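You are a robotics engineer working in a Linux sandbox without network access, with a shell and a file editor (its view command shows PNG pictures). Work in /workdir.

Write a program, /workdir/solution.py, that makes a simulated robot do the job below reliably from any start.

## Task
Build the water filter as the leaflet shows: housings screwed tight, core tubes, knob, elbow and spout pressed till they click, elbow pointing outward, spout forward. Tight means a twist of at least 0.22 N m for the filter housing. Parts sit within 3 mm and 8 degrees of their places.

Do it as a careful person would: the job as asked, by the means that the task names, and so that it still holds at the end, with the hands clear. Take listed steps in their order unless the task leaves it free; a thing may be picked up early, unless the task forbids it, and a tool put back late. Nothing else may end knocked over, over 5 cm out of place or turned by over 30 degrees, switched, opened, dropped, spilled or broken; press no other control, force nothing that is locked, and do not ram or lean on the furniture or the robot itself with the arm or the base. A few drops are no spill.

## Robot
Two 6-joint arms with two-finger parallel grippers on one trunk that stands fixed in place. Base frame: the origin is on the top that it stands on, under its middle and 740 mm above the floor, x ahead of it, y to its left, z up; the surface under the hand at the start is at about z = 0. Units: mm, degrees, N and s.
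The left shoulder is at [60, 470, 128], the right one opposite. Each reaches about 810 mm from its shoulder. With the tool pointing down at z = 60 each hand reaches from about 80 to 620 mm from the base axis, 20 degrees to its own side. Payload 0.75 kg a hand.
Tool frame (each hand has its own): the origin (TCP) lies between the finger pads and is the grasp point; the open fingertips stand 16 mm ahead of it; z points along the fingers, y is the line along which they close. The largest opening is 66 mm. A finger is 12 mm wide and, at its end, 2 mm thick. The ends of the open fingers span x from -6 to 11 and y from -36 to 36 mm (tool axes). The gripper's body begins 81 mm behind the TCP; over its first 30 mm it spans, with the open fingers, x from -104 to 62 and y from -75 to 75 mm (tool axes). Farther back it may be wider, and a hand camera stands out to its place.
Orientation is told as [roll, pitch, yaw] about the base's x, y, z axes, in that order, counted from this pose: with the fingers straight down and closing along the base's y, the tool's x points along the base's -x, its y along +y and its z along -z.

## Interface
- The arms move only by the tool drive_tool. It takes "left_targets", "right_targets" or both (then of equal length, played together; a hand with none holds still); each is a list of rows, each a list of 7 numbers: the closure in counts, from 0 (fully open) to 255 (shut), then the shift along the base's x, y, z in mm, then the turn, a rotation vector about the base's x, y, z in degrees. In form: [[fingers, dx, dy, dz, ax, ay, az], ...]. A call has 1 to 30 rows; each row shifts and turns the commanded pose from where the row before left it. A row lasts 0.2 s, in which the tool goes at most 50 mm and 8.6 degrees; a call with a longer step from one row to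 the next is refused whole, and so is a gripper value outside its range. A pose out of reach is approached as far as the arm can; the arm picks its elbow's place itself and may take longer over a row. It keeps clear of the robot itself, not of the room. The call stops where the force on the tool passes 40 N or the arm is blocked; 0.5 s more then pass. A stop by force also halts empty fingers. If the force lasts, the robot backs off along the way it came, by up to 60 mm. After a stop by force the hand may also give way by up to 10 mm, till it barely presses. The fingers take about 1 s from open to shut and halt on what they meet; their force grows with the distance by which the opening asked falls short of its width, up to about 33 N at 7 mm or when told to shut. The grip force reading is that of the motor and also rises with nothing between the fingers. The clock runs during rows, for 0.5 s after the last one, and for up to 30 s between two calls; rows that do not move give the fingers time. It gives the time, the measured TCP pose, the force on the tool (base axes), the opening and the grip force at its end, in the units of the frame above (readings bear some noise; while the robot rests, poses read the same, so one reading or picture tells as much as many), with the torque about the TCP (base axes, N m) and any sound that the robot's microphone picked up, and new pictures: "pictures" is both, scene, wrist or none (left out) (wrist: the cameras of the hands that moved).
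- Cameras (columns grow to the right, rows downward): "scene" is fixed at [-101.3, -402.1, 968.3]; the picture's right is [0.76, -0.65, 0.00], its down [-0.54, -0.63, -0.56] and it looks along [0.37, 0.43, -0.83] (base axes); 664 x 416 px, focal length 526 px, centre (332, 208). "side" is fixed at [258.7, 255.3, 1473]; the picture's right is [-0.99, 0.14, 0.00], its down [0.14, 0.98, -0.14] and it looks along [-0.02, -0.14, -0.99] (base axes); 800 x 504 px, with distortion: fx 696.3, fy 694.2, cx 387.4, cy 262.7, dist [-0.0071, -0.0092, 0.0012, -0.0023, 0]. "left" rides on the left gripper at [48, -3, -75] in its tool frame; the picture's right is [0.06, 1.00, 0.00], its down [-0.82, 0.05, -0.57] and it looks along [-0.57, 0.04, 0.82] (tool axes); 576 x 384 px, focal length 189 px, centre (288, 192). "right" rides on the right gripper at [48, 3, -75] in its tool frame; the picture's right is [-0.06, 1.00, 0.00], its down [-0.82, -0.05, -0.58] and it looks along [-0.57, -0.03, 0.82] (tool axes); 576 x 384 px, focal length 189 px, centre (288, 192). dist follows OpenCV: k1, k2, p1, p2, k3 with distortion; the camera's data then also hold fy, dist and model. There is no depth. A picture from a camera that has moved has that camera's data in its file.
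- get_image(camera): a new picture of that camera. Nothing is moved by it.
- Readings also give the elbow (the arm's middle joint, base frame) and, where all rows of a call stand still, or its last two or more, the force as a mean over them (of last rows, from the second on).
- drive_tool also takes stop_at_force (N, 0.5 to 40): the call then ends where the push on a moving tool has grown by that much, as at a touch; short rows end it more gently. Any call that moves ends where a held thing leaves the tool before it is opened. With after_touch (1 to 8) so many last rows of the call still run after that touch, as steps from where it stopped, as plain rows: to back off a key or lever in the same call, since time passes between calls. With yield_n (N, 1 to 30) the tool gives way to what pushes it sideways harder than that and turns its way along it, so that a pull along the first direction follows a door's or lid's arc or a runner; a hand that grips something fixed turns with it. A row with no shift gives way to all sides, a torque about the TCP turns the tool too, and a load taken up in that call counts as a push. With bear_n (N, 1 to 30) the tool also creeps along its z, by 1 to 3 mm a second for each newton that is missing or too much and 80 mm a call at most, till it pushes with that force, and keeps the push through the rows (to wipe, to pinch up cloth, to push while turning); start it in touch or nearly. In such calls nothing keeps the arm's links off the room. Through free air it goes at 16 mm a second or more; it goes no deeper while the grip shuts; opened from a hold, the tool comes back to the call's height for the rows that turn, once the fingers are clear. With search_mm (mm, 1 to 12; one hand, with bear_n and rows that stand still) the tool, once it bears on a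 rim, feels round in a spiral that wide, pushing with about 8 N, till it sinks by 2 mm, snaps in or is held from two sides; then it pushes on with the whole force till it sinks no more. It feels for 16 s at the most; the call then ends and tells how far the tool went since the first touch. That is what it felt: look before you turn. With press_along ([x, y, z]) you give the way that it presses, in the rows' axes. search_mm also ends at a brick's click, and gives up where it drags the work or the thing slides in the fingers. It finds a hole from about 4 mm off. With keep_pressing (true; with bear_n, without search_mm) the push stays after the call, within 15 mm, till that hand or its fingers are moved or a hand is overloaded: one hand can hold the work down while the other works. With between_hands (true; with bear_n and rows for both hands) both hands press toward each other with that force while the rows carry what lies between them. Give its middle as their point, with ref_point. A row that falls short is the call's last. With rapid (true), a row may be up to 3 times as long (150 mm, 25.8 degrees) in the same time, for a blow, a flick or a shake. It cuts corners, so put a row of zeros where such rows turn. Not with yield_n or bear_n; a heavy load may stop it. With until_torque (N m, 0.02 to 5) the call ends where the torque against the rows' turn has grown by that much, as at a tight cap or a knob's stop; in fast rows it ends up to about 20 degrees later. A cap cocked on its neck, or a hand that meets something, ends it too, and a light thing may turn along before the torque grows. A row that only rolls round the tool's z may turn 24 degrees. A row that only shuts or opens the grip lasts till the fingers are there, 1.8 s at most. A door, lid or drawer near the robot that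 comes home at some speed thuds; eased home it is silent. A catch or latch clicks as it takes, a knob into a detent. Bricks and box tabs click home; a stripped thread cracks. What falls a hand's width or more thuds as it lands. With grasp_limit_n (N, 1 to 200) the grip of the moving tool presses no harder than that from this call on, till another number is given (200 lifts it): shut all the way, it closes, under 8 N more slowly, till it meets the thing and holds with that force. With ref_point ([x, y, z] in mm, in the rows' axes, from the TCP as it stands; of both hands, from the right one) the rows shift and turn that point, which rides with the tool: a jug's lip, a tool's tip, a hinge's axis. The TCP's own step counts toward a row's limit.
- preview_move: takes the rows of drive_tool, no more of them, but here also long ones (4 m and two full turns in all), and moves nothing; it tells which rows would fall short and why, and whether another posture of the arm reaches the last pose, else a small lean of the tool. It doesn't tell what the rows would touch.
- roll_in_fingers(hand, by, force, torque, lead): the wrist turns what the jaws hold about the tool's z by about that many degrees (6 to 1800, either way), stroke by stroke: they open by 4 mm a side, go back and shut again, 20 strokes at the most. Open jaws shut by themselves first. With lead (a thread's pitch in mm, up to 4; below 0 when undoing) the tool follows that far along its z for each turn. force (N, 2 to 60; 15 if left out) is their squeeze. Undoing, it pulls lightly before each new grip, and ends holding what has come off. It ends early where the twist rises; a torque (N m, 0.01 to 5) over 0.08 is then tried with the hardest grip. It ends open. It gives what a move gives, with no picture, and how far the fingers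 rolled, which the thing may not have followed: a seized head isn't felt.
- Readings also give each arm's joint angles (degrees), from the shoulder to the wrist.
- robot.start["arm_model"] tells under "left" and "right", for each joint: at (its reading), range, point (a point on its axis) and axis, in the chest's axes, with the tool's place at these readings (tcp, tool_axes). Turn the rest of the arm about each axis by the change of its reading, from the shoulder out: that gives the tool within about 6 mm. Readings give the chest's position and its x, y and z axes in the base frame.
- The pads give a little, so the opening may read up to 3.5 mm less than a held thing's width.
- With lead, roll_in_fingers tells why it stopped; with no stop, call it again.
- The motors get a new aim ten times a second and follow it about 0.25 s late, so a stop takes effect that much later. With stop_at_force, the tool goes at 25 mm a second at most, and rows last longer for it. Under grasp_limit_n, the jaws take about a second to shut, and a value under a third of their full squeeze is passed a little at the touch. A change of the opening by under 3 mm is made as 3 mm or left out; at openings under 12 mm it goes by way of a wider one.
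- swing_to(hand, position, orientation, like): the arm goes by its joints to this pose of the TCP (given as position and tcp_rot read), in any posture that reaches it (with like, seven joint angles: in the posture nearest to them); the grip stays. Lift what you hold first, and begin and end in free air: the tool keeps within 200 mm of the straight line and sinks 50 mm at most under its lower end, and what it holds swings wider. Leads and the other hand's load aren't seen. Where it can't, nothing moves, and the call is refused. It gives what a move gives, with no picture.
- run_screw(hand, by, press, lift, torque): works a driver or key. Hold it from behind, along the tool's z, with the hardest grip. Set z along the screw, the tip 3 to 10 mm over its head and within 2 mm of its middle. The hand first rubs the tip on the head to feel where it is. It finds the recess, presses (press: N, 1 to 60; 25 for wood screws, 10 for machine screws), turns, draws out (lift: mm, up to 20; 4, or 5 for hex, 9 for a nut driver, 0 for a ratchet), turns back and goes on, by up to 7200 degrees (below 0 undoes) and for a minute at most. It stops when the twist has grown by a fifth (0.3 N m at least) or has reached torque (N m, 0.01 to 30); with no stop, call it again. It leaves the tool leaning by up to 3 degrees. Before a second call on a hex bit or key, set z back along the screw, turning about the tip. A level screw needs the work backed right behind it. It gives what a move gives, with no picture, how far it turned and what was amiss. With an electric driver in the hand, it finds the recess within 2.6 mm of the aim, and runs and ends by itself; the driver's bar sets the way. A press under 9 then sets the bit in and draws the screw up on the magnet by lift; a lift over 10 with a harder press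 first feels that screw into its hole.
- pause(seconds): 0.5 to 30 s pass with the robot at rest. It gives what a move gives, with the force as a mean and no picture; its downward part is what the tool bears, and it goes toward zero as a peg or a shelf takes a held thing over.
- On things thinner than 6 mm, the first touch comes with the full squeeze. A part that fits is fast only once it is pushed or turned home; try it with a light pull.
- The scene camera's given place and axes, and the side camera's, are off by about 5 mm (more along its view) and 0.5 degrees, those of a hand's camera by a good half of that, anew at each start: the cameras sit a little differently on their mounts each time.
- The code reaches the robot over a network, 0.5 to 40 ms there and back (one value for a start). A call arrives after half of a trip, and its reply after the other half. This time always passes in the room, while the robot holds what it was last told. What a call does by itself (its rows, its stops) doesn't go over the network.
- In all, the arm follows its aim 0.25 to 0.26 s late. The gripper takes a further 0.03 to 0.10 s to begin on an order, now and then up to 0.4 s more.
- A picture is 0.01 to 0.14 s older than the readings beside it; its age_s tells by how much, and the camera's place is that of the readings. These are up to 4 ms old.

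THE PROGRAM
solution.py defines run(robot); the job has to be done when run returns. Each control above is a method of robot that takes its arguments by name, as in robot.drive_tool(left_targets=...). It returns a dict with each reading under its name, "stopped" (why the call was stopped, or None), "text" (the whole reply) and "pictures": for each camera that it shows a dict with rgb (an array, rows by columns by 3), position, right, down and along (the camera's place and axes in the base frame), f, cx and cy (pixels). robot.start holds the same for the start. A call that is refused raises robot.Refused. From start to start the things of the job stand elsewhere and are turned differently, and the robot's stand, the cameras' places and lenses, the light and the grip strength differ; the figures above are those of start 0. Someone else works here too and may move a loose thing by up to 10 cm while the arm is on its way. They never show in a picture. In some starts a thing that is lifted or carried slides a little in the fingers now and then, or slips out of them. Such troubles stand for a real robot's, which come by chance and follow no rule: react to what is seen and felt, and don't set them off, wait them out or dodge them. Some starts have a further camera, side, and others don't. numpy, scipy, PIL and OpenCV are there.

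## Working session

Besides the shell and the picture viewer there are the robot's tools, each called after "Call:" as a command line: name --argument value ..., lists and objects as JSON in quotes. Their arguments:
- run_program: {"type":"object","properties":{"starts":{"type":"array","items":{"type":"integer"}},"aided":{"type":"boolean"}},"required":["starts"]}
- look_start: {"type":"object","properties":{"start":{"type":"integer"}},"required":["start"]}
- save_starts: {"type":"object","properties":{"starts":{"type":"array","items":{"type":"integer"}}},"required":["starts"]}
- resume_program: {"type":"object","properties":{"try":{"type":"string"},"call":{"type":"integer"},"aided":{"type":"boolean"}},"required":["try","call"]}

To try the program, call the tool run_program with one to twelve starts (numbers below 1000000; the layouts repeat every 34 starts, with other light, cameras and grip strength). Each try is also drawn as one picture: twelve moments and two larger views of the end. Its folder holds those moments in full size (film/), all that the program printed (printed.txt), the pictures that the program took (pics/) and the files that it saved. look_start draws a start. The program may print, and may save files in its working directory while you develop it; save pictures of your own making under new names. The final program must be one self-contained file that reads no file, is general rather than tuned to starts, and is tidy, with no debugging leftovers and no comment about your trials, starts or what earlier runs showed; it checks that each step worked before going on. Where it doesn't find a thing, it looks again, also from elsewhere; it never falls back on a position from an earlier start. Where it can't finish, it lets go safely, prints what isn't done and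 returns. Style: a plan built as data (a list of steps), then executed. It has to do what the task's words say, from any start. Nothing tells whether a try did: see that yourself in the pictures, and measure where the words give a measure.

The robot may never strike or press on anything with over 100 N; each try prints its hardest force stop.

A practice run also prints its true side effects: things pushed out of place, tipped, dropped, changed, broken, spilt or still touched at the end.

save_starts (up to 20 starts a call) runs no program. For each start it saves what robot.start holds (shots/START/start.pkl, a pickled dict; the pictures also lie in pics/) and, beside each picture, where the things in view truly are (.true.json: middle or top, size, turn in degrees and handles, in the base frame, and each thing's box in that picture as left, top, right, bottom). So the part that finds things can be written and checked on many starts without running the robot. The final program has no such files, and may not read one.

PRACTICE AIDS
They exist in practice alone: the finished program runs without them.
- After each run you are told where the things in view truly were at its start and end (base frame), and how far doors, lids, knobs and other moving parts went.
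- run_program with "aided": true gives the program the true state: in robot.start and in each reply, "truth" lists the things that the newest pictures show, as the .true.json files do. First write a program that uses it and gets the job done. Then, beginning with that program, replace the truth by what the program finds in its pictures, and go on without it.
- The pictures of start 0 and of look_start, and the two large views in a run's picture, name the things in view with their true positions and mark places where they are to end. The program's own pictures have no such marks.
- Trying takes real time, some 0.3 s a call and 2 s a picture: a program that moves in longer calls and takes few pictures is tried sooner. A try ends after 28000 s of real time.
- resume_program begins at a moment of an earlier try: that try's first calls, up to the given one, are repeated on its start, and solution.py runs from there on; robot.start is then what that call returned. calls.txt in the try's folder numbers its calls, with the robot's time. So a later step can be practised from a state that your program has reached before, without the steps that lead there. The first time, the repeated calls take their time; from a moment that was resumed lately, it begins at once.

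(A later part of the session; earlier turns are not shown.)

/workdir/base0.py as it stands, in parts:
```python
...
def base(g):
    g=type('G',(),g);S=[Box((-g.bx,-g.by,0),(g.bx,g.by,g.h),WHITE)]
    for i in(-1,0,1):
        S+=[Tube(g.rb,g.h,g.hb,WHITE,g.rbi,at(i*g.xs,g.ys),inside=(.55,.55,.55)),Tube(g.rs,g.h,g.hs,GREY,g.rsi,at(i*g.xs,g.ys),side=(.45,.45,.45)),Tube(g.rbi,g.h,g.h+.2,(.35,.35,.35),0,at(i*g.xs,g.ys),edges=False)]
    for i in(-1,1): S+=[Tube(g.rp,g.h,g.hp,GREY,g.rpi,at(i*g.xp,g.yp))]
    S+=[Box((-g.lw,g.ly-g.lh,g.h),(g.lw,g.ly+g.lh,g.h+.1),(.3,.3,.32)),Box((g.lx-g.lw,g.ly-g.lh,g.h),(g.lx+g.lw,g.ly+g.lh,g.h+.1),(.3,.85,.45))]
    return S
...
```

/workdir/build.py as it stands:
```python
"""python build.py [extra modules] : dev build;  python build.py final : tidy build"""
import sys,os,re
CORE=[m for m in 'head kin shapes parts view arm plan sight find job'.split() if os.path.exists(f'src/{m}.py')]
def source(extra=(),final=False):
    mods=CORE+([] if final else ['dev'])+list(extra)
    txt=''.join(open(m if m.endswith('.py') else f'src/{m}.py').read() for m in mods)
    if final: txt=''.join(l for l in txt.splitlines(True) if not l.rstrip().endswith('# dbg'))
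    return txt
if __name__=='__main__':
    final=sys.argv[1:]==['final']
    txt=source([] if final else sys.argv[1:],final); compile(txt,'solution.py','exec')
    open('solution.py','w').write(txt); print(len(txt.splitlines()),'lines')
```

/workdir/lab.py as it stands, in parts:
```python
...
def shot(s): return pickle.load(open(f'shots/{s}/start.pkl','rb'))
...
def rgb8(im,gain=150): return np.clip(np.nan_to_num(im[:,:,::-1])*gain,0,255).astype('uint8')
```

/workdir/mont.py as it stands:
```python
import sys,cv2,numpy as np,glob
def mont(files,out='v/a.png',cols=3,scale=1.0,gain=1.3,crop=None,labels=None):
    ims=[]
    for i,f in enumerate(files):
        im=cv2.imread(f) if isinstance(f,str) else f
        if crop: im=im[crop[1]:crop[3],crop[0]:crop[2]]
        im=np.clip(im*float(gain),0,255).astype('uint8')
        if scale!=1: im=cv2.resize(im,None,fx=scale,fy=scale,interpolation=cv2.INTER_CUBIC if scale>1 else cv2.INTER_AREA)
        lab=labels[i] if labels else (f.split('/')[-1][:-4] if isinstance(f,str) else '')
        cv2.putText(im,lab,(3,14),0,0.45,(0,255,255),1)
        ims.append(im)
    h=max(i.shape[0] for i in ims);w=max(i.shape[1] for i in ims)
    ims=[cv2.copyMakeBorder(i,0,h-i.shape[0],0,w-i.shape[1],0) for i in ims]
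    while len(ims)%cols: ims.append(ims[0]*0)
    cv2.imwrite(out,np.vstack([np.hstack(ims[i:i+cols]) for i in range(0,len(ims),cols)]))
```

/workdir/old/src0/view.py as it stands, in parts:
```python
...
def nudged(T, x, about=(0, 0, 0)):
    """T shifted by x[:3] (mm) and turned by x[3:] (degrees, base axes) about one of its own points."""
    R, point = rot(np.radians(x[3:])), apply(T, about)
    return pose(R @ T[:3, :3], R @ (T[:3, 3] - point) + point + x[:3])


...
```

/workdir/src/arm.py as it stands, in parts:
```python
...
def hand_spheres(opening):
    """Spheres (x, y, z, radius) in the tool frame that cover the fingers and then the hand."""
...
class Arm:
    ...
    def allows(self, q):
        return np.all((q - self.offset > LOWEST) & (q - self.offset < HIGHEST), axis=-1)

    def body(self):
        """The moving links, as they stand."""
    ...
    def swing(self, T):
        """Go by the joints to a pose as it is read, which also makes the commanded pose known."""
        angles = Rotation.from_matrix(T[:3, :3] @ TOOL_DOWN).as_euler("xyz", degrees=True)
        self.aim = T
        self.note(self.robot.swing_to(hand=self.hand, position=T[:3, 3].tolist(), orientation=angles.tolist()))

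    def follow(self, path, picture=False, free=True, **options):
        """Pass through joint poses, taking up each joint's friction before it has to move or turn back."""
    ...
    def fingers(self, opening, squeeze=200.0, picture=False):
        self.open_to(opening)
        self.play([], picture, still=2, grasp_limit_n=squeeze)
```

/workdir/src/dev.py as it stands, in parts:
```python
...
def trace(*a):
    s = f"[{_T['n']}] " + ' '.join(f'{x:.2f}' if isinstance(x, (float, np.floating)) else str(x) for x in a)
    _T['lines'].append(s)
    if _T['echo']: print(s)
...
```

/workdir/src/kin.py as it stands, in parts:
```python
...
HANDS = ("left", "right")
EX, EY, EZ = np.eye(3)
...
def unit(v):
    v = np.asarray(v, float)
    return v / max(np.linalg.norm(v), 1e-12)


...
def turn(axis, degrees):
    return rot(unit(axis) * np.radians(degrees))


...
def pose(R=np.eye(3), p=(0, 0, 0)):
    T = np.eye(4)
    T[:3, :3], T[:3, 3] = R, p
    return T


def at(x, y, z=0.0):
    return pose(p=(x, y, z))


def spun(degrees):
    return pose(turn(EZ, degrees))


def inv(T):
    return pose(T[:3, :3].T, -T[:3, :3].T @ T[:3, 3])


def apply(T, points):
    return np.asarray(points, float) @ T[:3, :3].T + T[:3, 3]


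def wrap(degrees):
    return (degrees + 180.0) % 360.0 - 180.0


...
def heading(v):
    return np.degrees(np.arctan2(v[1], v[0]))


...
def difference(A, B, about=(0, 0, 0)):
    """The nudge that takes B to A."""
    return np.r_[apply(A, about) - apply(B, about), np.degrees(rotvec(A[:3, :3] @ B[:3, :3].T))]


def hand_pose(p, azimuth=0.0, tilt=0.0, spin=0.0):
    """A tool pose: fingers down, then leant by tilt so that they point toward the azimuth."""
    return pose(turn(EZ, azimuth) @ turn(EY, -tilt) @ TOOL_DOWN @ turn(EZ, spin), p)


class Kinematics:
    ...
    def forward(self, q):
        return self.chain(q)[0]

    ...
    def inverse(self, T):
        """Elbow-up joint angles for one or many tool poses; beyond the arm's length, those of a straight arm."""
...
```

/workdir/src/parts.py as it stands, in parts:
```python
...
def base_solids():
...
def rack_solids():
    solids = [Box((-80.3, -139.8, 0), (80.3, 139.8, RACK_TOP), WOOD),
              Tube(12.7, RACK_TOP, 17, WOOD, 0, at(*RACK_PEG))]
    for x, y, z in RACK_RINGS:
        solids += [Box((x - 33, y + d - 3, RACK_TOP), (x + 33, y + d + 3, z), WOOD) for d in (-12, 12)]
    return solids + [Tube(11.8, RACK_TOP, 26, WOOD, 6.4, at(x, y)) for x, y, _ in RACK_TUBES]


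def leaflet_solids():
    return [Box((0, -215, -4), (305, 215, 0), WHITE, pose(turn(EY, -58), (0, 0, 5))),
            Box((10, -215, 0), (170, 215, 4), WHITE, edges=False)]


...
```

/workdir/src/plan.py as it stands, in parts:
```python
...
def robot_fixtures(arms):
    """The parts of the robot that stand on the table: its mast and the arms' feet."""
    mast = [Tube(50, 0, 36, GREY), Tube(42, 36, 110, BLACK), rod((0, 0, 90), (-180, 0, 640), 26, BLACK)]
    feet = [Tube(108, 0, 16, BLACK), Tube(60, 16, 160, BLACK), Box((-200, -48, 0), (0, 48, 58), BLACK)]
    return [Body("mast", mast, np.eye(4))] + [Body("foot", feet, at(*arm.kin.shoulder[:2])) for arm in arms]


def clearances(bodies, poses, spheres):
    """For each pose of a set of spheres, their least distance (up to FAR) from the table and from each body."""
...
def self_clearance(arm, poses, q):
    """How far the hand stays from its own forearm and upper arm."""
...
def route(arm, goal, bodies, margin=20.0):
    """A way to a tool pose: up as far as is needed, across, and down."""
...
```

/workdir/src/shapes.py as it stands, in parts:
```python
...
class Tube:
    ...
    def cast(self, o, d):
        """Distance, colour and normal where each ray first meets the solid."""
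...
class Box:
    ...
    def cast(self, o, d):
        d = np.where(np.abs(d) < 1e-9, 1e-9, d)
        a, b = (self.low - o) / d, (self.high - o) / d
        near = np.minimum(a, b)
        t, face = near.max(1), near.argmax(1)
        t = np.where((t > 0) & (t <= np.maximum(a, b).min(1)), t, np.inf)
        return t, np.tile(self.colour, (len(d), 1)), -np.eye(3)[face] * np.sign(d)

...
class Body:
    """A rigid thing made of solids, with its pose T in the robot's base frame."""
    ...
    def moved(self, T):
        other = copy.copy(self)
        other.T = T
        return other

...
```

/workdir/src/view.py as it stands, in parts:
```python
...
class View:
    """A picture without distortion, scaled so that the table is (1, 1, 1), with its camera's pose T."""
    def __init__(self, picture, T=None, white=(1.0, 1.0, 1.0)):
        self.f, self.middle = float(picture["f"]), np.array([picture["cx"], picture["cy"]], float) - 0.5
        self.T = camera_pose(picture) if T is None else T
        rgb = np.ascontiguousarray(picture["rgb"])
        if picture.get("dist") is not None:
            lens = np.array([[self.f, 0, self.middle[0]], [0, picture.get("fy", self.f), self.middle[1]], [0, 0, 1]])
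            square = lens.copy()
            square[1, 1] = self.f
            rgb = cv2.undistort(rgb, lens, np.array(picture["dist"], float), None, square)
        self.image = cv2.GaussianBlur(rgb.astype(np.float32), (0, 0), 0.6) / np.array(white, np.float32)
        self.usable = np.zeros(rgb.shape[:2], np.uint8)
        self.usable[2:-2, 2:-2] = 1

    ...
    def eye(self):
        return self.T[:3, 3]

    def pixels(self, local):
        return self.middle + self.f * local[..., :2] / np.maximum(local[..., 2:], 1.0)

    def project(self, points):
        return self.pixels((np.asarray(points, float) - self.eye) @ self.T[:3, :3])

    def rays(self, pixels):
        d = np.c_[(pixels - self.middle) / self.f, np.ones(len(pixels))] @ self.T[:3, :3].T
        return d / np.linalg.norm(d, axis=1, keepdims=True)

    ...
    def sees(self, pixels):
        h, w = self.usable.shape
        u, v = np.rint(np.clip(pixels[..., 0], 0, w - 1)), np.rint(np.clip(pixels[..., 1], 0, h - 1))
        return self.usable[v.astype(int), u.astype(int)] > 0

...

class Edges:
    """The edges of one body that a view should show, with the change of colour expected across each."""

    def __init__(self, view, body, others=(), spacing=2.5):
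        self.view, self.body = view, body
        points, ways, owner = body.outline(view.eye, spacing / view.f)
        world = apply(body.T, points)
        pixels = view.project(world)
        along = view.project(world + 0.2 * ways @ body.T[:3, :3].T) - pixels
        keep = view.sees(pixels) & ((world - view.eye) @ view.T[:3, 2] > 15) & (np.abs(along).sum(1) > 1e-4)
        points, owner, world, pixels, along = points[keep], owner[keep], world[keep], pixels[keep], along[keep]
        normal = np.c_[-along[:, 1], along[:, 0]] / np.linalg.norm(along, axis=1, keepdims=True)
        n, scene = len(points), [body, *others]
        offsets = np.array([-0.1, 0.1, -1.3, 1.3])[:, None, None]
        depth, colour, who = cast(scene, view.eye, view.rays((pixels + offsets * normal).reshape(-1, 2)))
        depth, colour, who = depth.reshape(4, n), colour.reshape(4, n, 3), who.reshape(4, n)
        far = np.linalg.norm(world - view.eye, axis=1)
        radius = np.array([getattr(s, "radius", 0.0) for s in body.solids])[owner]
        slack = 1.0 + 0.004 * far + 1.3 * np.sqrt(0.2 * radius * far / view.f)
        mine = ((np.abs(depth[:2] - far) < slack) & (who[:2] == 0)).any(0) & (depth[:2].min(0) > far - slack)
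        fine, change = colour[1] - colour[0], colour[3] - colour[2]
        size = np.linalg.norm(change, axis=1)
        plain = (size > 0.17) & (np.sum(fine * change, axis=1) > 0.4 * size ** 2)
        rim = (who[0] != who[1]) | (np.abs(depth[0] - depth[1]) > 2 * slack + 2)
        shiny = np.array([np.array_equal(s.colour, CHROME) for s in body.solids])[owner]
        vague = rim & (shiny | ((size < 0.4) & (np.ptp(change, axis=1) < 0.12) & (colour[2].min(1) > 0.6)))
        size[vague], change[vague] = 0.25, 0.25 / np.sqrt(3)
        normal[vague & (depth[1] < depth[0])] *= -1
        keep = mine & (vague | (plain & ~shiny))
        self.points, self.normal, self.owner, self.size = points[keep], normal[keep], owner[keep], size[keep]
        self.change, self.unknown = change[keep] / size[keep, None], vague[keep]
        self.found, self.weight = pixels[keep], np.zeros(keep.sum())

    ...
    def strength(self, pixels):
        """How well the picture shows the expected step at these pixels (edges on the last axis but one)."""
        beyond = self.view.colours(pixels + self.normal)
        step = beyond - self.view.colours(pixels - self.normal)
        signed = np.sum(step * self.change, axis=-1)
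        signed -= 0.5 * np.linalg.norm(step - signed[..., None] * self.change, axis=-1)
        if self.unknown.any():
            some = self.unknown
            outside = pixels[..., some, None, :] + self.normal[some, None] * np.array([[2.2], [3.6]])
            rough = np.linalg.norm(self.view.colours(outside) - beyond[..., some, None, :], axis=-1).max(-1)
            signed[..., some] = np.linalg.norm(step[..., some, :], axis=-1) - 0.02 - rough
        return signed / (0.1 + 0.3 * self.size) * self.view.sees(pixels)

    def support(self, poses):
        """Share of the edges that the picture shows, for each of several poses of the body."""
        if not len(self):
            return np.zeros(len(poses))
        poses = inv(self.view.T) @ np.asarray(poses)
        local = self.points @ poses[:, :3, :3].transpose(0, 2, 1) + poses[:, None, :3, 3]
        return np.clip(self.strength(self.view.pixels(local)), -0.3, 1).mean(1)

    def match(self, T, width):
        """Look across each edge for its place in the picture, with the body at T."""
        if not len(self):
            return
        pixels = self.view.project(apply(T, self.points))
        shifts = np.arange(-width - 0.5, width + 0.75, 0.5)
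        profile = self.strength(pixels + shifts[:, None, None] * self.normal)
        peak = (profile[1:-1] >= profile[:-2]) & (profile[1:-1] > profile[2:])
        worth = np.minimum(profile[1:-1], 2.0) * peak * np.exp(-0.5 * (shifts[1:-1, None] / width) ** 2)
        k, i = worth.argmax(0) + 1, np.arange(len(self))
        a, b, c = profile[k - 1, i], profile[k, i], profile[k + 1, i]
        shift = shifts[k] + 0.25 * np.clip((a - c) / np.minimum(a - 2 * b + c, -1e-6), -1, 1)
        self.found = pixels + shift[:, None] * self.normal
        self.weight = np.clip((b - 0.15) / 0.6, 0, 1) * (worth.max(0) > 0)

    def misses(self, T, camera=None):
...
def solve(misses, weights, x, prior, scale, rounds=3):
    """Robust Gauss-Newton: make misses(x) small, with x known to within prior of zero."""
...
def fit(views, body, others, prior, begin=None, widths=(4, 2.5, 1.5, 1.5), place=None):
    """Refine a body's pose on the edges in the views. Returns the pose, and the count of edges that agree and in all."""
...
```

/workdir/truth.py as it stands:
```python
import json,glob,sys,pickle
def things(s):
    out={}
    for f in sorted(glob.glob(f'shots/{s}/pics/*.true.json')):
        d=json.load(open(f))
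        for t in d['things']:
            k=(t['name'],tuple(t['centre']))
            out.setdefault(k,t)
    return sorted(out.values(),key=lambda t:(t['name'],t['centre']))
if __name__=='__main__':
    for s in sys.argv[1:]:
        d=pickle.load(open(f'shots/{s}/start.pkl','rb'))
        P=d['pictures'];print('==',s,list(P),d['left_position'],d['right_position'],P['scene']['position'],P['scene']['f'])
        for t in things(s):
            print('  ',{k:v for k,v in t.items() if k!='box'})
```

```bash
cd /workdir; cat > src/sight.py <<'E'


# ---------------------------------------------------------------- the cameras

FINGER_OUTLINE = np.array([(21.1, 29.8, -48), (8.3, 0.5, 16.8), (-1.4, 0, 15.3), (-27.2, 7.1, -56)])


def finger_outline(width, side):
    """Corners of one finger's silhouette, in the tool frame."""
    return (FINGER_OUTLINE + (0, width / 2, 0)) * (1, side, 1)


def table_colour(views):
    """The usual colour of the work top in some views of one camera."""
    x, y = np.meshgrid(np.arange(60, 480, 12.0), np.arange(-400, 400, 12.0))
    points, samples = np.c_[x.ravel(), y.ravel(), 0 * x.ravel()], []
    for view in views:
        pixels = view.project(points)
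        samples.append(view.colours(pixels[view.sees(pixels)]) * view.white)
    samples = np.vstack(samples)
    plain = (samples.min(1) > 0.6 * samples.max(1)) & (samples.mean(1) > 40)
    return np.percentile(samples[plain], 45, axis=0) if plain.sum() > 20 else views[0].white


def hide_fingers(view, tool, width):
    for side in (1, -1):
        corners = view.project(apply(tool, finger_outline(width, side)))
        border = view.middle[0] + 400 * side
        polygon = np.vstack([(border, corners[0, 1] - 25), corners, (corners[3, 0], 500), (border, 500)]).astype(np.int32)
        cv2.fillPoly(view.usable, [polygon], 0)
        cv2.polylines(view.usable, [polygon], True, 0, 5)


def hide_bodies(view, bodies):
    h, w = view.usable.shape
    u, v = np.meshgrid(np.arange(4, w, 8.0), np.arange(4, h, 8.0))
    covered = (cast(bodies, view.eye, view.rays(np.c_[u.ravel(), v.ravel()]))[2] >= 0).reshape(u.shape).astype(np.uint8)
    view.usable[cv2.resize(cv2.dilate(covered, np.ones((3, 3))), (w, h), interpolation=cv2.INTER_NEAREST) > 0] = 0


def fit_mount(views, mount, width):
    """A hand camera's true pose in its tool frame, from the outline of the fingers. Returns it and how sure it is."""
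    view = copy.copy(views[0])
    view.image, view.T = np.median([v.image for v in views], axis=0), mount
    points, ways = [], []
    for side in (1, -1):
        corners = finger_outline(width, side)
        for a, b, shares in zip(corners, corners[1:], ((0.15, 0.93, 16), (0.25, 0.75, 4), (0.06, 0.9, 16))):
            points.append(a + np.linspace(*shares)[:, None] * (b - a))
            ways += [side * unit(b - a)] * shares[2]
    points, x = np.vstack(points), np.zeros(6)
    for reach in (16, 10, 5, 3, 2):
        view.T = nudged(mount, x)
        pixels = view.project(points)
        along = view.project(points + 0.2 * np.array(ways)) - pixels
        normal = np.c_[-along[:, 1], along[:, 0]] / np.linalg.norm(along, axis=1, keepdims=True)
        shifts = np.arange(-reach, reach + 0.1, 0.5)
        grey = {d: view.colours(pixels + (shifts[:, None, None] + d) * normal).mean(-1) for d in (-2, -1, 1, 2)}
        shift, height = peaks((grey[1] - grey[-1]) * (grey[-2] < 0.45 * grey[2]), shifts)
        found = pixels + shift[:, None] * normal
        x, information = solve(lambda y: np.sum((view.pixels(apply(inv(nudged(mount, y)), points)) - found) * normal, axis=1),
                               2.0 * (height > 0.12), x, (3, 3, 3, 0.3, 0.3, 0.3), 0.3 * reach)
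    trace("mount", x, np.mean(height > 0.12))  # dbg
    return nudged(mount, x)


def locate(view, body, others, reach):
    """A body's pose as one hand camera sees it, when the camera's aim may be off by reach pixels."""
    coarse = view.blurred(1.2)
    edges, shifts = Edges(coarse, body, others, 5, stride=2), np.arange(-reach, reach + 1, 3) / view.f
    turns = Rotation.from_rotvec([(a, b, roll) for a in shifts for b in shifts for roll in np.radians((-6, -3, 0, 3, 6))]).as_matrix()
    poses = view.T @ np.array([pose(R) for R in turns]) @ inv(view.T) @ body.T
    best = body.moved(poses[edges.support(poses).argmax()])
    return fit([view], best, others, (20, 20, 20, 8, 8, 8), widths=(6, 4, 3, 2, 1.5, 1.5))


def calibrate(arms, base, sightings):
    """Fit the joints' offsets and the base's place to sightings of it: (arm, joint readings, base's pose in the camera)."""
    def place(x):
        return nudged(base.T, np.array([x[0], x[1], 0, 0, 0, x[2]]))

    def misses(x):
        offsets = dict(zip(arms, x[3:].reshape(-1, 6)))
        return np.concatenate([difference(arm.kin.forward(q + offsets[arm]) @ arm.mount @ seen, place(x), (0, 0, BASE_TOP))
                               / (1, 1, 1, 0.35, 0.35, 0.3) for arm, q, seen in sightings])

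    x = np.r_[0, 0, 0, np.concatenate([arm.offset for arm in arms])]
    for scale in (30, 8, 3, 3):
        x, _ = solve(misses, 1.0, x, [12, 12, 3] + [2, 0.8, 0.8, 4, 2.5, 4] * len(arms), scale)
    for arm, offset in zip(arms, x[3:].reshape(-1, 6)):
        arm.offset = offset
    trace("calibrated", len(sightings), x, misses(x).reshape(-1, 6).std(0))  # dbg
    return place(x)
E
cat > src/find.py <<'E'


# ---------------------------------------------------------------- finding things

TABLE_AREA = ((-50.0, -480.0), (600.0, 680.0))


class Overhead:
    """Plan views of an area, made from several views; at each height the things that end there show sharply."""

    def __init__(self, views, area=TABLE_AREA, step=2.5):
        self.views, self.step, self.layers = views, step, {}
        self.x, self.y = np.meshgrid(*(np.arange(a, b, step) for a, b in zip(*area)), indexing="ij")

    def layer(self, z):
        if z not in self.layers:
            points = np.stack([self.x, self.y, z + 0 * self.x], -1).astype(np.float32)
            colours, coarseness = [], []
            for view in self.views:
                local = (points - view.eye.astype(np.float32)) @ view.T[:3, :3].astype(np.float32)
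                pixels = view.pixels(local)
                far = np.linalg.norm(local, axis=-1)
                grain = far / view.f * far / max(view.eye[2] - z, 1)
                colours.append(view.colours(pixels))
                coarseness.append(np.where(view.sees(pixels) & (local[..., 2] > 20) & (grain < 6), grain, np.inf))
            coarseness = np.array(coarseness)
            best = np.argsort(coarseness, axis=0)[:5]
            seen = np.isfinite(np.take_along_axis(coarseness, best, 0))
            ranked = np.sort(np.where(seen[..., None], np.take_along_axis(np.array(colours), best[..., None], 0), np.inf), axis=0)
            count = seen.sum(0)[None, ..., None]
            middle = (np.take_along_axis(ranked, np.maximum(count - 1, 0) // 2, 0) + np.take_along_axis(ranked, count // 2, 0))[0] / 2
            self.layers[z] = np.where(count[0] > 0, middle, 1).astype(np.float32), count[0, ..., 0] > 0
        return self.layers[z]
E
python - <<'E'
s=open('/workdir/src/view.py').read()
s=s.replace('''        self.image = cv2.GaussianBlur(rgb.astype(np.float32), (0, 0), 0.6) / np.array(white, np.float32)
''','''        self.white = np.array(white, np.float32)
        self.image = cv2.GaussianBlur(rgb.astype(np.float32), (0, 0), 0.6) / self.white
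''')
s=s.replace('''    def pixels(self, local):''','''    def balance(self, white):
        self.image, self.white = self.image * (self.white / white).astype(np.float32), np.array(white, np.float32)

    def blurred(self, pixels):
        other = copy.copy(self)
        other.image = cv2.GaussianBlur(self.image, (0, 0), pixels)
        return other

    def pixels(self, local):''')
s=s.replace('''others=(), spacing=2.5):
        self.view, self.body = view, body''','''others=(), spacing=2.5, stride=1.0):
        self.view, self.body, self.stride = view, body, stride''')
s=s.replace('''colour.reshape(4, n, 3), who''','''np.minimum(colour, 255 / view.white).reshape(4, n, 3), who''')
s=s.replace('''        beyond = self.view.colours(pixels + self.normal)
        step = beyond - self.view.colours(pixels - self.normal)''','''        beyond = self.view.colours(pixels + self.stride * self.normal)
        step = beyond - self.view.colours(pixels - self.stride * self.normal)''')
s=s.replace("self.normal[some, None] * np.array([[2.2], [3.6]])","self.normal[some, None] * (self.stride + np.array([[1.2], [2.6]]))")
s=s.replace('''        peak = (profile[1:-1] >= profile[:-2]) & (profile[1:-1] > profile[2:])
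        worth = np.minimum(profile[1:-1], 2.0) * peak * np.exp(-0.5 * (shifts[1:-1, None] / width) ** 2)
        k, i = worth.argmax(0) + 1, np.arange(len(self))
        a, b, c = profile[k - 1, i], profile[k, i], profile[k + 1, i]
        shift = shifts[k] + 0.25 * np.clip((a - c) / np.minimum(a - 2 * b + c, -1e-6), -1, 1)
        self.found = pixels + shift[:, None] * self.normal
        self.weight = np.clip((b - 0.15) / 0.6, 0, 1) * (worth.max(0) > 0)
''','''        shift, height = peaks(profile, shifts, np.exp(-0.5 * (shifts[1:-1, None] / width) ** 2))
        self.found, self.weight = pixels + shift[:, None] * self.normal, np.clip((height - 0.15) / 0.6, 0, 1)
''')
s=s.replace('''class Edges:''','''def peaks(profiles, shifts, preference=1.0):
    """Place and height of the best peak of each column; the rows are half a pixel apart."""
    inner = profiles[1:-1]
    worth = np.minimum(inner, 2.0) * ((inner >= profiles[:-2]) & (inner > profiles[2:])) * preference
    row, column = worth.argmax(0) + 1, np.arange(profiles.shape[1])
    a, b, c = (profiles[row + k, column] for k in (-1, 0, 1))
    return shifts[row] + 0.25 * np.clip((a - c) / np.minimum(a - 2 * b + c, -1e-6), -1, 1), b * (worth.max(0) > 0)


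class Edges:''')
open('/workdir/src/view.py','w').write(s)
E
cat > t1.py <<'E'
exec(open('lab.py').read())
ims=[];lab=[]
for s in range(0,34,3):
    d=shot(s);arms=[Arm(type('R',(),{'start':d}),h) for h in HANDS]
    V=[]
    for c in('scene','side'):
        if c in d['pictures']:
            v=View(d['pictures'][c]);hide_bodies(v,[a.body() for a in arms]+robot_fixtures(arms));v.balance(table_colour([v]));V.append(v)
    t=time.time();o=Overhead(V[:1]);im,ok=o.layer(29.);
    ims.append(rgb8(im*ok[...,None])[::-1,::-1].copy());lab.append(f'{s} {V[0].white.round()} {len(V)}')
print(time.time()-t)
mont(ims,cols=3,gain=1,labels=lab)
E
python t1.py
```

```text
0.019057035446166992
```

View /workdir/v/a.png

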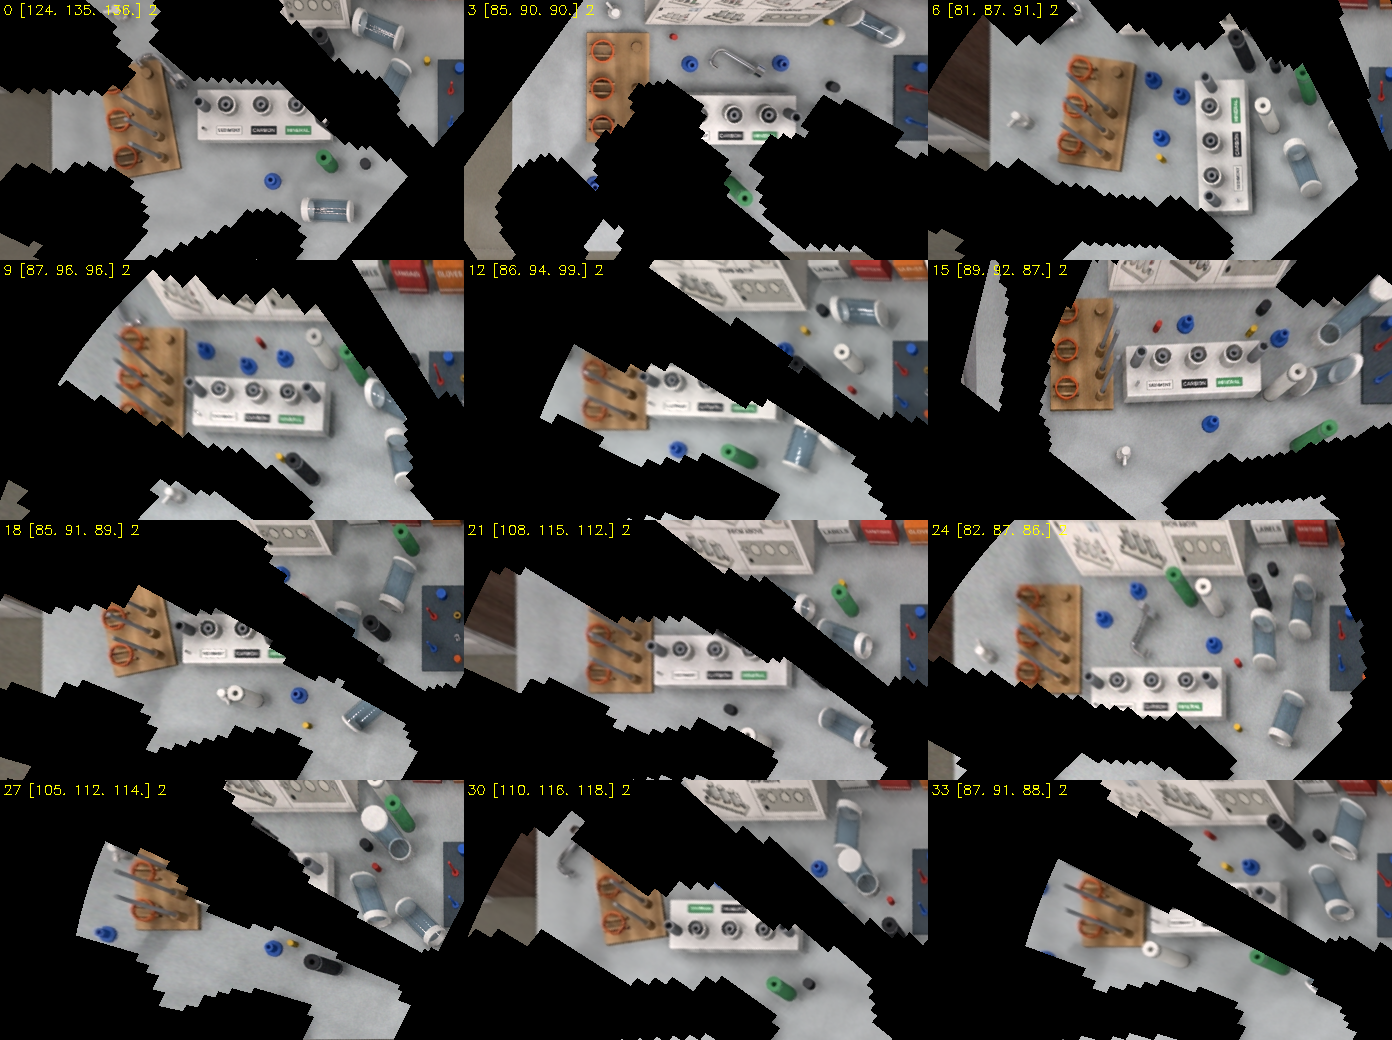

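```bash
cd /workdir; cat >> src/find.py <<'E'


def stencil(body, step):
    """A body's plan view with a margin of table: colours, weights, and the usual height of what shows."""
    half = int((np.hypot(*apply(body.T, body.centre)[:2]) + body.reach + 8) / step)
    x, y = np.meshgrid(*[(np.arange(-2 * half - 1, 2 * half + 1) + 0.5) * step / 2] * 2, indexing="ij")
    rays = np.c_[x.ravel(), y.ravel(), np.full(x.size, -5000.0)]
    depth, colours, who = cast([body], np.array([0, 0, 5000.0]), rays / np.linalg.norm(rays, axis=1, keepdims=True))
    size = (2 * half + 1,) * 2
    colours = cv2.GaussianBlur(colours.reshape(*x.shape, 3).astype(np.float32), (0, 0), 3 / step)
    inside = cv2.resize((who == 0).reshape(x.shape).astype(np.float32), size, interpolation=cv2.INTER_AREA)
    weights = np.maximum(inside, 0.6 * cv2.dilate(inside, cv2.getStructuringElement(cv2.MORPH_ELLIPSE, (5, 5))))
    return cv2.resize(colours, size, interpolation=cv2.INTER_AREA), weights, np.percentile(5000 - depth[who == 0], 60)


def candidates(overhead, body, turn_step, count):
    """The likeliest poses of a body that rests on a top as its own pose says, each with its likeness."""
    colours, weights, height = stencil(body, overhead.step)
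    half = len(weights) // 2
    image = cv2.copyMakeBorder(overhead.layer(round(height / 3) * 3.0)[0], *[half] * 4, cv2.BORDER_CONSTANT, value=(1, 1, 1))
    best, yaws = np.full(overhead.x.shape, -np.inf), np.zeros(overhead.x.shape)
    for yaw in range(0, 360, turn_step):
        turning = cv2.getRotationMatrix2D((half, half), yaw, 1)
        contrast, weight = (cv2.warpAffine(a, turning, weights.shape) for a in (colours - 1, weights))
        misfit = cv2.matchTemplate(image - 1, contrast, cv2.TM_SQDIFF, mask=weight)
        likeness = 1 - misfit / np.sum((weight[..., None] * contrast) ** 2)
        yaws[likeness > best], best = yaw, np.maximum(best, likeness)
    found = []
    for _ in range(count):
        k = np.unravel_index(best.argmax(), best.shape)
        found.append((best[k], at(overhead.x[k], overhead.y[k]) @ spun(yaws[k]) @ body.T))
        best[np.hypot(overhead.x - overhead.x[k], overhead.y - overhead.y[k]) < max(0.5 * body.reach, 12)] = -np.inf
    return found
E
cat > t2.py <<'E'
exec(open('lab.py').read())
for s in range(0,34):
    d=shot(s);arms=[Arm(type('R',(),{'start':d}),h) for h in HANDS]
    V=[]
    for c in('scene','side'):
        if c in d['pictures']:
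            v=View(d['pictures'][c]);hide_bodies(v,[a.body() for a in arms]+robot_fixtures(arms));v.balance(table_colour([v]));V.append(v)
    t=[t for t in things(s) if t['name']=='filter base'][0]
    t0=time.time();o=Overhead(V,step=5)
    C=candidates(o,Body('base',base_solids(),np.eye(4)),5,2);R=candidates(o,Body('rack',rack_solids(),np.eye(4)),5,2)
    print(s,len(V),[round(c[0],2) for c in C],C[0][1][:2,3]-t['centre'][:2],round(wrap(heading(C[0][1][:3,0])-t['yaw'])),[round(c[0],2) for c in R],R[0][1][:2,3],round(heading(R[0][1][:3,0])),round(time.time()-t0,1))
E
python t2.py
```

```text
0 2 [np.float64(0.44), np.float64(0.21)] [2. 5.] 0 [np.float64(0.47), np.float64(0.41)] [305. 350.] -75 1.2
1 2 [np.float64(0.3), np.float64(0.24)] [-2.  6.] 0 [np.float64(0.62), np.float64(0.5)] [335. 375.] 95 1.2
2 2 [np.float64(0.52), np.float64(0.2)] [2. 0.] 0 [np.float64(0.4), np.float64(0.29)] [370. 290.] -90 1.2
3 2 [np.float64(0.4), np.float64(0.23)] [-4. -8.] 0 [np.float64(0.57), np.float64(0.43)] [370. 290.] -90 1.2
4 2 [np.float64(0.52), np.float64(0.21)] [ 7. -2.] -2 [np.float64(0.64), np.float64(0.37)] [325. 280.] 90 1.2
5 2 [np.float64(0.23), np.float64(0.2)] [-278.  108.] -5 [np.float64(0.54), np.float64(0.4)] [340. 340.] -75 1.2
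6 2 [np.float64(0.52), np.float64(0.23)] [-1. -2.] -2 [np.float64(0.46), np.float64(0.28)] [330. 285.] 85 1.3
7 2 [np.float64(0.49), np.float64(0.23)] [-1. -5.] -2 [np.float64(0.6), np.float64(0.46)] [375. 485.] -90 1.3
8 2 [np.float64(0.56), np.float64(0.2)] [-3. -5.] 0 [np.float64(0.48), np.float64(0.39)] [360. 355.] 85 1.3
9 2 [np.float64(0.43), np.float64(0.22)] [-5. -3.] 2 [np.float64(0.58), np.float64(0.4)] [315. 325.] -90 1.3
10 2 [np.float64(0.46), np.float64(0.27)] [ 6. -5.] 0 [np.float64(0.62), np.float64(0.41)] [370. 365.] -95 1.3
11 2 [np.float64(0.21), np.float64(0.2)] [-168.  115.] 80 [np.float64(0.6), np.float64(0.35)] [365. 345.] -90 1.3
12 2 [np.float64(0.28), np.float64(0.27)] [ 3. -6.] -3 [np.float64(0.69), np.float64(0.28)] [320. 335.] 90 1.3
13 2 [np.float64(0.39), np.float64(0.24)] [10.  2.] -1 [np.float64(0.58), np.float64(0.44)] [265. 280.] 90 1.2
14 2 [np.float64(0.36), np.float64(0.25)] [-5. -6.] -3 [np.float64(0.46), np.float64(0.35)] [325. 265.] -130 1.2
15 2 [np.float64(0.35), np.float64(0.21)] [10. -6.] 3 [np.float64(0.46), np.float64(0.42)] [370. 280.] 90 1.3
16 2 [np.float64(0.46), np.float64(0.21)] [ 2. -4.] 1 [np.float64(0.63), np.float64(0.36)] [385. 270.] -90 1.2
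17 2 [np.float64(0.56), np.float64(0.21)] [ 2. -4.] 0 [np.float64(0.58), np.float64(0.42)] [320. 335.] -90 1.2
18 2 [np.float64(0.35), np.float64(0.24)] [-4.  2.] 0 [np.float64(0.44), np.float64(0.3)] [330. 355.] -75 1.2
19 2 [np.float64(0.27), np.float64(0.2)] [2. 0.] 0 [np.float64(0.5), np.float64(0.3)] [275. 275.] -85 1.2
20 2 [np.float64(0.28), np.float64(0.22)] [-242.   32.] 9 [np.float64(0.41), np.float64(0.35)] [340. 635.] -90 1.2
21 2 [np.float64(0.37), np.float64(0.23)] [-4.  9.] 0 [np.float64(0.47), np.float64(0.27)] [310. 300.] -90 1.2
22 2 [np.float64(0.39), np.float64(0.22)] [-3.  5.] 0 [np.float64(0.49), np.float64(0.24)] [360. 280.] -90 1.2
23 2 [np.float64(0.55), np.float64(0.24)] [3. 2.] 0 [np.float64(0.55), np.float64(0.43)] [250. 285.] -90 1.2
24 2 [np.float64(0.53), np.float64(0.23)] [-2. -2.] 0 [np.float64(0.56), np.float64(0.32)] [315. 395.] 90 1.2
25 2 [np.float64(0.58), np.float64(0.28)] [ 4. -2.] 0 [np.float64(0.4), np.float64(0.28)] [375. 315.] -85 1.2
26 2 [np.float64(0.29), np.float64(0.24)] [-8.  4.] -1 [np.float64(0.73), np.float64(0.49)] [380. 350.] 90 1.2
27 2 [np.float64(0.2), np.float64(0.17)] [-249.  144.] 55 [np.float64(0.34), np.float64(0.2)] [340. 315.] -75 1.2
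28 2 [np.float64(0.57), np.float64(0.2)] [-10.  -2.] -1 [np.float64(0.79), np.float64(0.5)] [250. 270.] -80 1.2
29 2 [np.float64(0.42), np.float64(0.22)] [-1.  1.] 4 [np.float64(0.71), np.float64(0.52)] [310. 340.] 90 1.2
30 2 [np.float64(0.21), np.float64(0.21)] [-101.   34.] 71 [np.float64(0.49), np.float64(0.36)] [340. 300.] 100 1.2
31 2 [np.float64(0.45), np.float64(0.22)] [ 2. -7.] 1 [np.float64(0.64), np.float64(0.4)] [355. 395.] -90 1.2
32 2 [np.float64(0.48), np.float64(0.23)] [2. 0.] 0 [np.float64(0.34), np.float64(0.31)] [360. 285.] -90 1.2
33 2 [np.float64(0.24), np.float64(0.21)] [-261.   67.] -6 [np.float64(0.34), np.float64(0.24)] [325. 255.] -90 1.2
```

```bash
cd /workdir; cat > src/job.py <<'E'


# ---------------------------------------------------------------- the work place

BASE_LOOKS = [(0, 170, 210, 0), (50, 130, 180, 15), (85, 150, 220, -10), (0, 40, 260, -15),
              (-50, 130, 180, 20), (-85, 150, 220, -10), (0, 280, 180, 30)]
TABLE_LOOKS = [((400, 330), 0, 60, 230, -10), ((430, 200), 60, 90, 230, 0), ((120, 200), 110, 90, 230, 0)]
OUTER_LOOKS = [((300, 600), 60, 90, 230, 0)]


class Failure(Exception):
    """A step did not work out."""


class Workplace:
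    """What is known of the table and of the cameras that look at it."""

    def __init__(self, robot):
        self.robot = robot
        self.arms = [Arm(robot, hand) for hand in HANDS]
        self.fixtures = robot_fixtures(self.arms)
        self.base, self.rack = Body("base", base_solids()), Body("rack", rack_solids())
        self.leaflet = Body("leaflet", leaflet_solids())
        self.parts, self.clutter = [], []
        self.white = {}

    def things(self, without=()):
        """All that stands on the table."""
        known = [self.base, self.rack, self.leaflet, *self.parts, *self.clutter]
        held = [arm.part for arm in self.arms]
        return [body for body in known if body.T is not None and body not in without and body not in held]

    def obstacles(self, arm, without=()):
        return self.things(without) + self.fixtures + [other.body() for other in self.arms if other is not arm]

    def parking(self, arm):
        return hand_pose((290, arm.kin.shoulder[1] + 30 * arm.side, 290))

    def go(self, arm, goal, picture=False):
        """Move an arm through free air, with the other one out of its way."""
        for other in self.arms:
            if other is not arm and np.linalg.norm(other.T[:3, 3] - self.parking(other)[:3, 3]) > 40:
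                other.follow(route(other, self.parking(other), self.obstacles(other)))
        arm.follow(route(arm, goal, self.obstacles(arm)), picture)

    def view(self, camera, reply):
        """A picture with its true camera pose, in which the robot is blanked out."""
        arm = next((arm for arm in self.arms if arm.hand == camera), None)
        view = View(reply["pictures"][camera], arm and arm.T @ arm.mount, self.white.get(camera, (100, 100, 100)))
        hide_bodies(view, self.fixtures + [other.body() for other in self.arms if other is not arm])
        if arm:
            hide_fingers(view, arm.T, arm.width)
            view.arm, view.readings = arm, arm.q - arm.offset
        return view

    def look_at(self, arm, point, bearing, back, height, tilt):
        """A hand camera's view of a point, from a bearing that is counted from the way the arm reaches there."""
        shoulder = arm.kin.shoulder[:2]
        place = point - back * (turn(EZ, heading(point - shoulder) + bearing * arm.side) @ EX)[:2]
        place = np.clip(place, (120, -600), (450, 600))
        for radius in sorted(range(200, 520, 20), key=lambda r: abs(r - np.linalg.norm(place - shoulder))):
            p = shoulder + radius * unit(place - shoulder)
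            goal = hand_pose((*p, height), heading(point - p), tilt)
            q = arm.kin.inverse(goal)
            if (arm.allows(q) and q[2] > 35 and self_clearance(arm, goal[None], q[None])[0] > 15
                    and clearances(self.fixtures, goal[None], hand_spheres(FULL_OPENING)).min() > 20):
                self.go(arm, goal, picture=True)
                return [self.view(arm.hand, arm.reply)]
        return []

    def fixed_views(self):
        views = []
        for camera in ("scene", "side"):
            if camera in self.robot.start["pictures"]:
                view = self.view(camera, self.robot.get_image(camera=camera))
                view.balance(table_colour([view]))
                views.append(view)
        return views

    def survey(self):
        for arm in self.arms:
            arm.swing(self.parking(arm))
        fixed = self.fixed_views()
        likeness, self.base.T = candidates(Overhead(fixed, step=5), self.base.moved(np.eye(4)), 5, 1)[0]
        trace("base", likeness, self.base.T[:3, 3], heading(self.base.T[:3, 0]))  # dbg
        views, of_base = list(fixed), []
        for arm in self.arms:
            own = []
            for point, *look in TABLE_LOOKS + OUTER_LOOKS * (arm.side > 0):
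                own += self.look_at(arm, np.array(point) * (1, arm.side), *look)
            for look in BASE_LOOKS:
                of_base += self.look_at(arm, self.base.T[:2, 3], *look)
            own += [view for view in of_base if view.arm is arm]
            self.white[arm.hand] = table_colour(own)
            for view in own:
                view.balance(self.white[arm.hand])
            arm.mount = fit_mount(own, arm.mount, arm.width)
            views += own
        sightings = []
        for view in of_base:
            arm = view.arm
            view.T = arm.kin.forward(view.readings + arm.offset) @ arm.mount
            T, agreed, count = locate(view, self.base, [], 30 if sum(s[0] is arm for s in sightings) < 3 else 12)
            trace("sighting", arm.hand, int(agreed), count, difference(T, self.base.T))  # dbg
            if count > 100 and agreed > 0.62 * count:
                sightings.append((arm, view.readings, inv(view.T) @ T))
                self.base.T = calibrate(self.arms, self.base, sightings)
        for view in views[len(fixed):]:
            view.T = view.arm.kin.forward(view.readings + view.arm.offset) @ view.arm.mount
        return views
E
sed -i 's/^OUTER_LOOKS = .*/OUTER_LOOKS = [((300, 600), 60, 90, 230, 0)]/; s/OUTER_LOOKS \* (arm.side > 0)/OUTER_LOOKS * int(arm.side > 0)/' src/job.py
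cat > x1.py <<'E'
def main(robot):
    w=Workplace(robot); w.survey()
    print(_T['lines'][-1])
E
python build.py x1.py
```

```text
1249 lines
```

Call:
run_program --starts '[0,24]' --aided true

```text
start 0: the program ran to its end; ended at 66 s after 26 calls; force stops 0; side effects: none; picture: runs/009_start0/film.png
truly, at the start (base frame, mm): filter base middle [308.0, 10.0, 29.0], turned -90.0 degrees; seal ring middle [205.0, 358.0, 19.0], turned -80.0 degrees; white cartridge middle [268.0, -252.0, 35.0], turned 70.0 degrees; top disc middle [431.0, -78.0, 8.0], turned -8.0 degrees; seal ring middle [298.0, 375.0, 19.0], turned -80.0 degrees; black cartridge middle [478.0, -140.0, 35.0], turned 0.0 degrees; top disc middle [150.0, -1.0, 8.0], turned 37.0 degrees; seal ring middle [392.0, 391.0, 19.0], turned -80.0 degrees; green cartridge middle [189.0, -149.0, 35.0], turned 152.0 degrees; top disc middle [440.0, 6.0, 8.0], turned 3.0 degrees; inlet strainer middle [451.0, -393.0, 9.0], turned -61.0 degrees; check valve middle [485.0, -49.0, 9.0], turned 33.0 degrees; core tube middle [205.0, 269.0, 62.0], turned -80.0 degrees; filter housing middle [71.0, -149.0, 28.0], turned -92.0 degrees; core tube middle [260.0, 279.0, 62.0], turned -80.0 degrees; filter housing middle [376.0, -306.0, 28.0], turned -26.0 degrees
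truly, at the end (base frame, mm): filter base middle [308.0, 10.0, 29.0], turned -90.0 degrees; seal ring middle [205.0, 358.0, 19.0], turned -80.0 degrees; white cartridge middle [268.0, -252.0, 35.0], turned 70.0 degrees; top disc middle [431.0, -78.0, 8.0], turned -8.0 degrees; seal ring middle [298.0, 375.0, 19.0], turned -80.0 degrees; black cartridge middle [478.0, -140.0, 35.0], turned 0.0 degrees; top disc middle [150.0, -1.0, 8.0], turned 37.0 degrees; seal ring middle [392.0, 391.0, 19.0], turned -80.0 degrees; green cartridge middle [189.0, -149.0, 35.0], turned 152.0 degrees; top disc middle [440.0, 6.0, 8.0], turned 3.0 degrees; inlet strainer middle [451.0, -393.0, 9.0], turned -61.0 degrees; check valve middle [485.0, -49.0, 9.0], turned 33.0 degrees; core tube middle [205.0, 269.0, 62.0], turned -80.0 degrees; filter housing middle [71.0, -149.0, 28.0], turned -92.0 degrees; core tube middle [260.0, 279.0, 62.0], turned -80.0 degrees; filter housing middle [376.0, -306.0, 28.0], turned -26.0 degrees
[26] calibrated 14 [ 0.61  0.56  0.06  0.9  -0.21 -0.05 -1.08  1.93  3.55  1.06  0.27  0.07 -2.18 -0.64 -0.91] [0.97 1.09 0.84 0.7  1.17 0.64]
calls 26 real 81 cpu 3

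start 24: the program ran to its end; ended at 64 s after 26 calls; force stops 0; side effects: none; picture: runs/009_start24/film.png
truly, at the start (base frame, mm): filter base middle [172.0, 112.0, 29.0], turned -90.0 degrees; seal ring middle [227.0, 446.0, 19.0], turned -90.0 degrees; white cartridge middle [396.0, -31.0, 35.0], turned -23.0 degrees; top disc middle [374.0, 264.0, 8.0], turned 119.0 degrees; seal ring middle [322.0, 446.0, 19.0], turned -90.0 degrees; black cartridge middle [409.0, -154.0, 35.0], turned -53.0 degrees; top disc middle [306.0, -21.0, 8.0], turned 38.0 degrees; seal ring middle [417.0, 445.0, 19.0], turned -90.0 degrees; green cartridge middle [425.0, 40.0, 35.0], turned -45.0 degrees; top disc middle [447.0, 176.0, 8.0], turned 8.0 degrees; inlet strainer middle [89.0, -86.0, 9.0], turned 16.0 degrees; check valve middle [256.0, -86.0, 9.0], turned 65.0 degrees; core tube middle [211.0, 360.0, 62.0], turned -90.0 degrees; filter housing middle [102.0, -218.0, 28.0], turned -20.0 degrees; core tube middle [266.0, 359.0, 62.0], turned -90.0 degrees; filter housing middle [296.0, -161.0, 28.0], turned -178.0 degrees
truly, at the end (base frame, mm): filter base middle [172.0, 112.0, 29.0], turned -90.0 degrees; seal ring middle [227.0, 446.0, 19.0], turned -90.0 degrees; white cartridge middle [396.0, -31.0, 35.0], turned -23.0 degrees; top disc middle [374.0, 264.0, 8.0], turned 119.0 degrees; seal ring middle [322.0, 446.0, 19.0], turned -90.0 degrees; black cartridge middle [409.0, -154.0, 35.0], turned -53.0 degrees; top disc middle [306.0, -21.0, 8.0], turned 38.0 degrees; seal ring middle [417.0, 445.0, 19.0], turned -90.0 degrees; green cartridge middle [425.0, 40.0, 35.0], turned -45.0 degrees; top disc middle [447.0,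 176.0, 8.0], turned 8.0 degrees; inlet strainer middle [89.0, -86.0, 9.0], turned 16.0 degrees; check valve middle [256.0, -86.0, 9.0], turned 65.0 degrees; core tube middle [211.0, 360.0, 62.0], turned -90.0 degrees; filter housing middle [102.0, -218.0, 28.0], turned -20.0 degrees; core tube middle [266.0, 359.0, 62.0], turned -90.0 degrees; filter housing middle [296.0, -161.0, 28.0], turned -178.0 degrees
[26] calibrated 14 [ 0.03 -0.4   0.03 -2.17  0.42 -0.51  6.84  1.73 -0.31 -0.79 -0.4  -0.14  3.16  0.27 -2.74] [0.55 0.41 0.54 0.51 0.76 0.27]
calls 26 real 74 cpu 3
```

```bash
cd /workdir; grep -v calibrated runs/009_start0/trace.txt | cut -c1-150; grep -v calibrated runs/009_start24/trace.txt | grep -v route| cut -c1-150; python -c "
from mont import *
mont(sorted(glob.glob('runs/009_start0/pics/0*_left.png')+glob.glob('runs/009_start0/pics/0*_right.png'))[2:],cols=5,scale=.55)"
```

```text
[4] base 0.62 [310.  15.   0.] -90.00
[4] route 19.80 1
[5] route 19.80 1
[6] route 19.80 1
[7] route 19.80 1
[8] route 19.80 1
[9] route 19.80 1
[10] route 19.80 1
[11] route 19.80 1
[12] route 19.80 1
[13] route 19.80 1
[14] route 19.80 1
[15] mount [ 1.31  0.46  0.47  0.08 -0.07 -0.09] 0.97
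[15] route 19.80 1
[16] route 19.80 1
[17] route 19.80 1
[18] route 19.80 1
[19] route 19.80 1
[20] route 19.80 1
[21] route 19.80 1
[22] route 19.80 1
[23] route 19.80 1
[24] route 19.80 1
[25] route 19.80 1
[26] mount [-0.46 -0.29  3.32  0.23  0.06  0.17] 0.97
[26] sighting left 668 723 [ 11.64 -10.51   4.4   -0.7   -2.22   3.1 ]
[26] sighting left 479 582 [-4.16  1.34 -2.88  0.03  0.37  0.49]
[26] sighting left 576 615 [-2.07  0.96 -0.38  0.36  0.21 -0.22]
[26] sighting left 634 661 [ 0.73 -0.74  1.66  0.16 -0.35 -0.3 ]
[26] sighting left 724 830 [ 2.86  0.93  1.13 -0.12 -1.15  0.1 ]
[26] sighting left 686 724 [ 0.93 -1.66  0.46 -0.11 -0.74 -0.27]
[26] sighting left 523 593 [ 3.73 -2.39 -2.97 -0.17 -0.86 -0.33]
[26] sighting right 704 810 [ 0.6   1.95  1.52  0.81  2.3  -1.58]
[26] sighting right 527 667 [ 0.79  0.63  0.85  0.05 -0.09 -0.07]
[26] sighting right 534 608 [ 0.02 -0.3   0.01 -0.01  0.37 -0.01]
[26] sighting right 641 691 [-0.25 -0.57  0.12 -0.2   0.16 -0.13]
[26] sighting right 805 887 [-0.57 -1.33 -1.43 -0.2  -0.35  0.07]
[26] sighting right 666 719 [ 0.09  0.2   0.24 -0.23 -0.27 -0.07]
[26] sighting right 561 661 [ 1.01  3.29 -1.88  0.57 -0.11  0.31]
[4] base 0.55 [170. 110.   0.] -90.00
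[15] mount [-1.95  1.94  0.87 -0.11  0.15 -0.17] 0.97
[26] mount [-0.25 -1.57  3.36  0.14 -0.02  0.03] 0.97
[26] sighting left 641 720 [-33.25 -12.21   5.59  -3.28   6.03   2.04]
[26] sighting left 720 796 [ 5.38  1.04 -1.01  0.05  0.07  0.05]
[26] sighting left 655 751 [-0.75  0.68 -0.13  0.01  0.08  0.05]
[26] sighting left 582 619 [ 0.91 -0.12 -0.03  0.03 -0.45 -0.15]
[26] sighting left 742 841 [-0.74 -0.54  1.15 -0.25 -0.39 -0.06]
[26] sighting left 524 573 [-0.3  -0.86 -0.17 -0.37 -0.17  0.02]
[26] sighting left 595 685 [-0.59 -1.47 -0.36 -0.49  0.03  0.12]
[26] sighting right 689 743 [ 9.77 -9.96 -4.46 -0.97 -3.27 -3.88]
[26] sighting right 795 887 [ 1.08 -0.73 -1.08 -0.06  0.13 -0.24]
[26] sighting right 669 720 [-0.99 -0.68 -0.35 -0.27  0.03  0.02]
[26] sighting right 620 676 [ 0.27  0.86 -0.29  0.11 -0.28  0.03]
[26] sighting right 782 870 [ 2.33  0.07  0.44  0.18 -0.58 -0.07]
[26] sighting right 694 757 [ 1.54  0.23  0.15 -0.11 -0.76  0.13]
[26] sighting right 522 598 [ 0.81 -0.81  1.41  0.13  0.26 -0.15]
```

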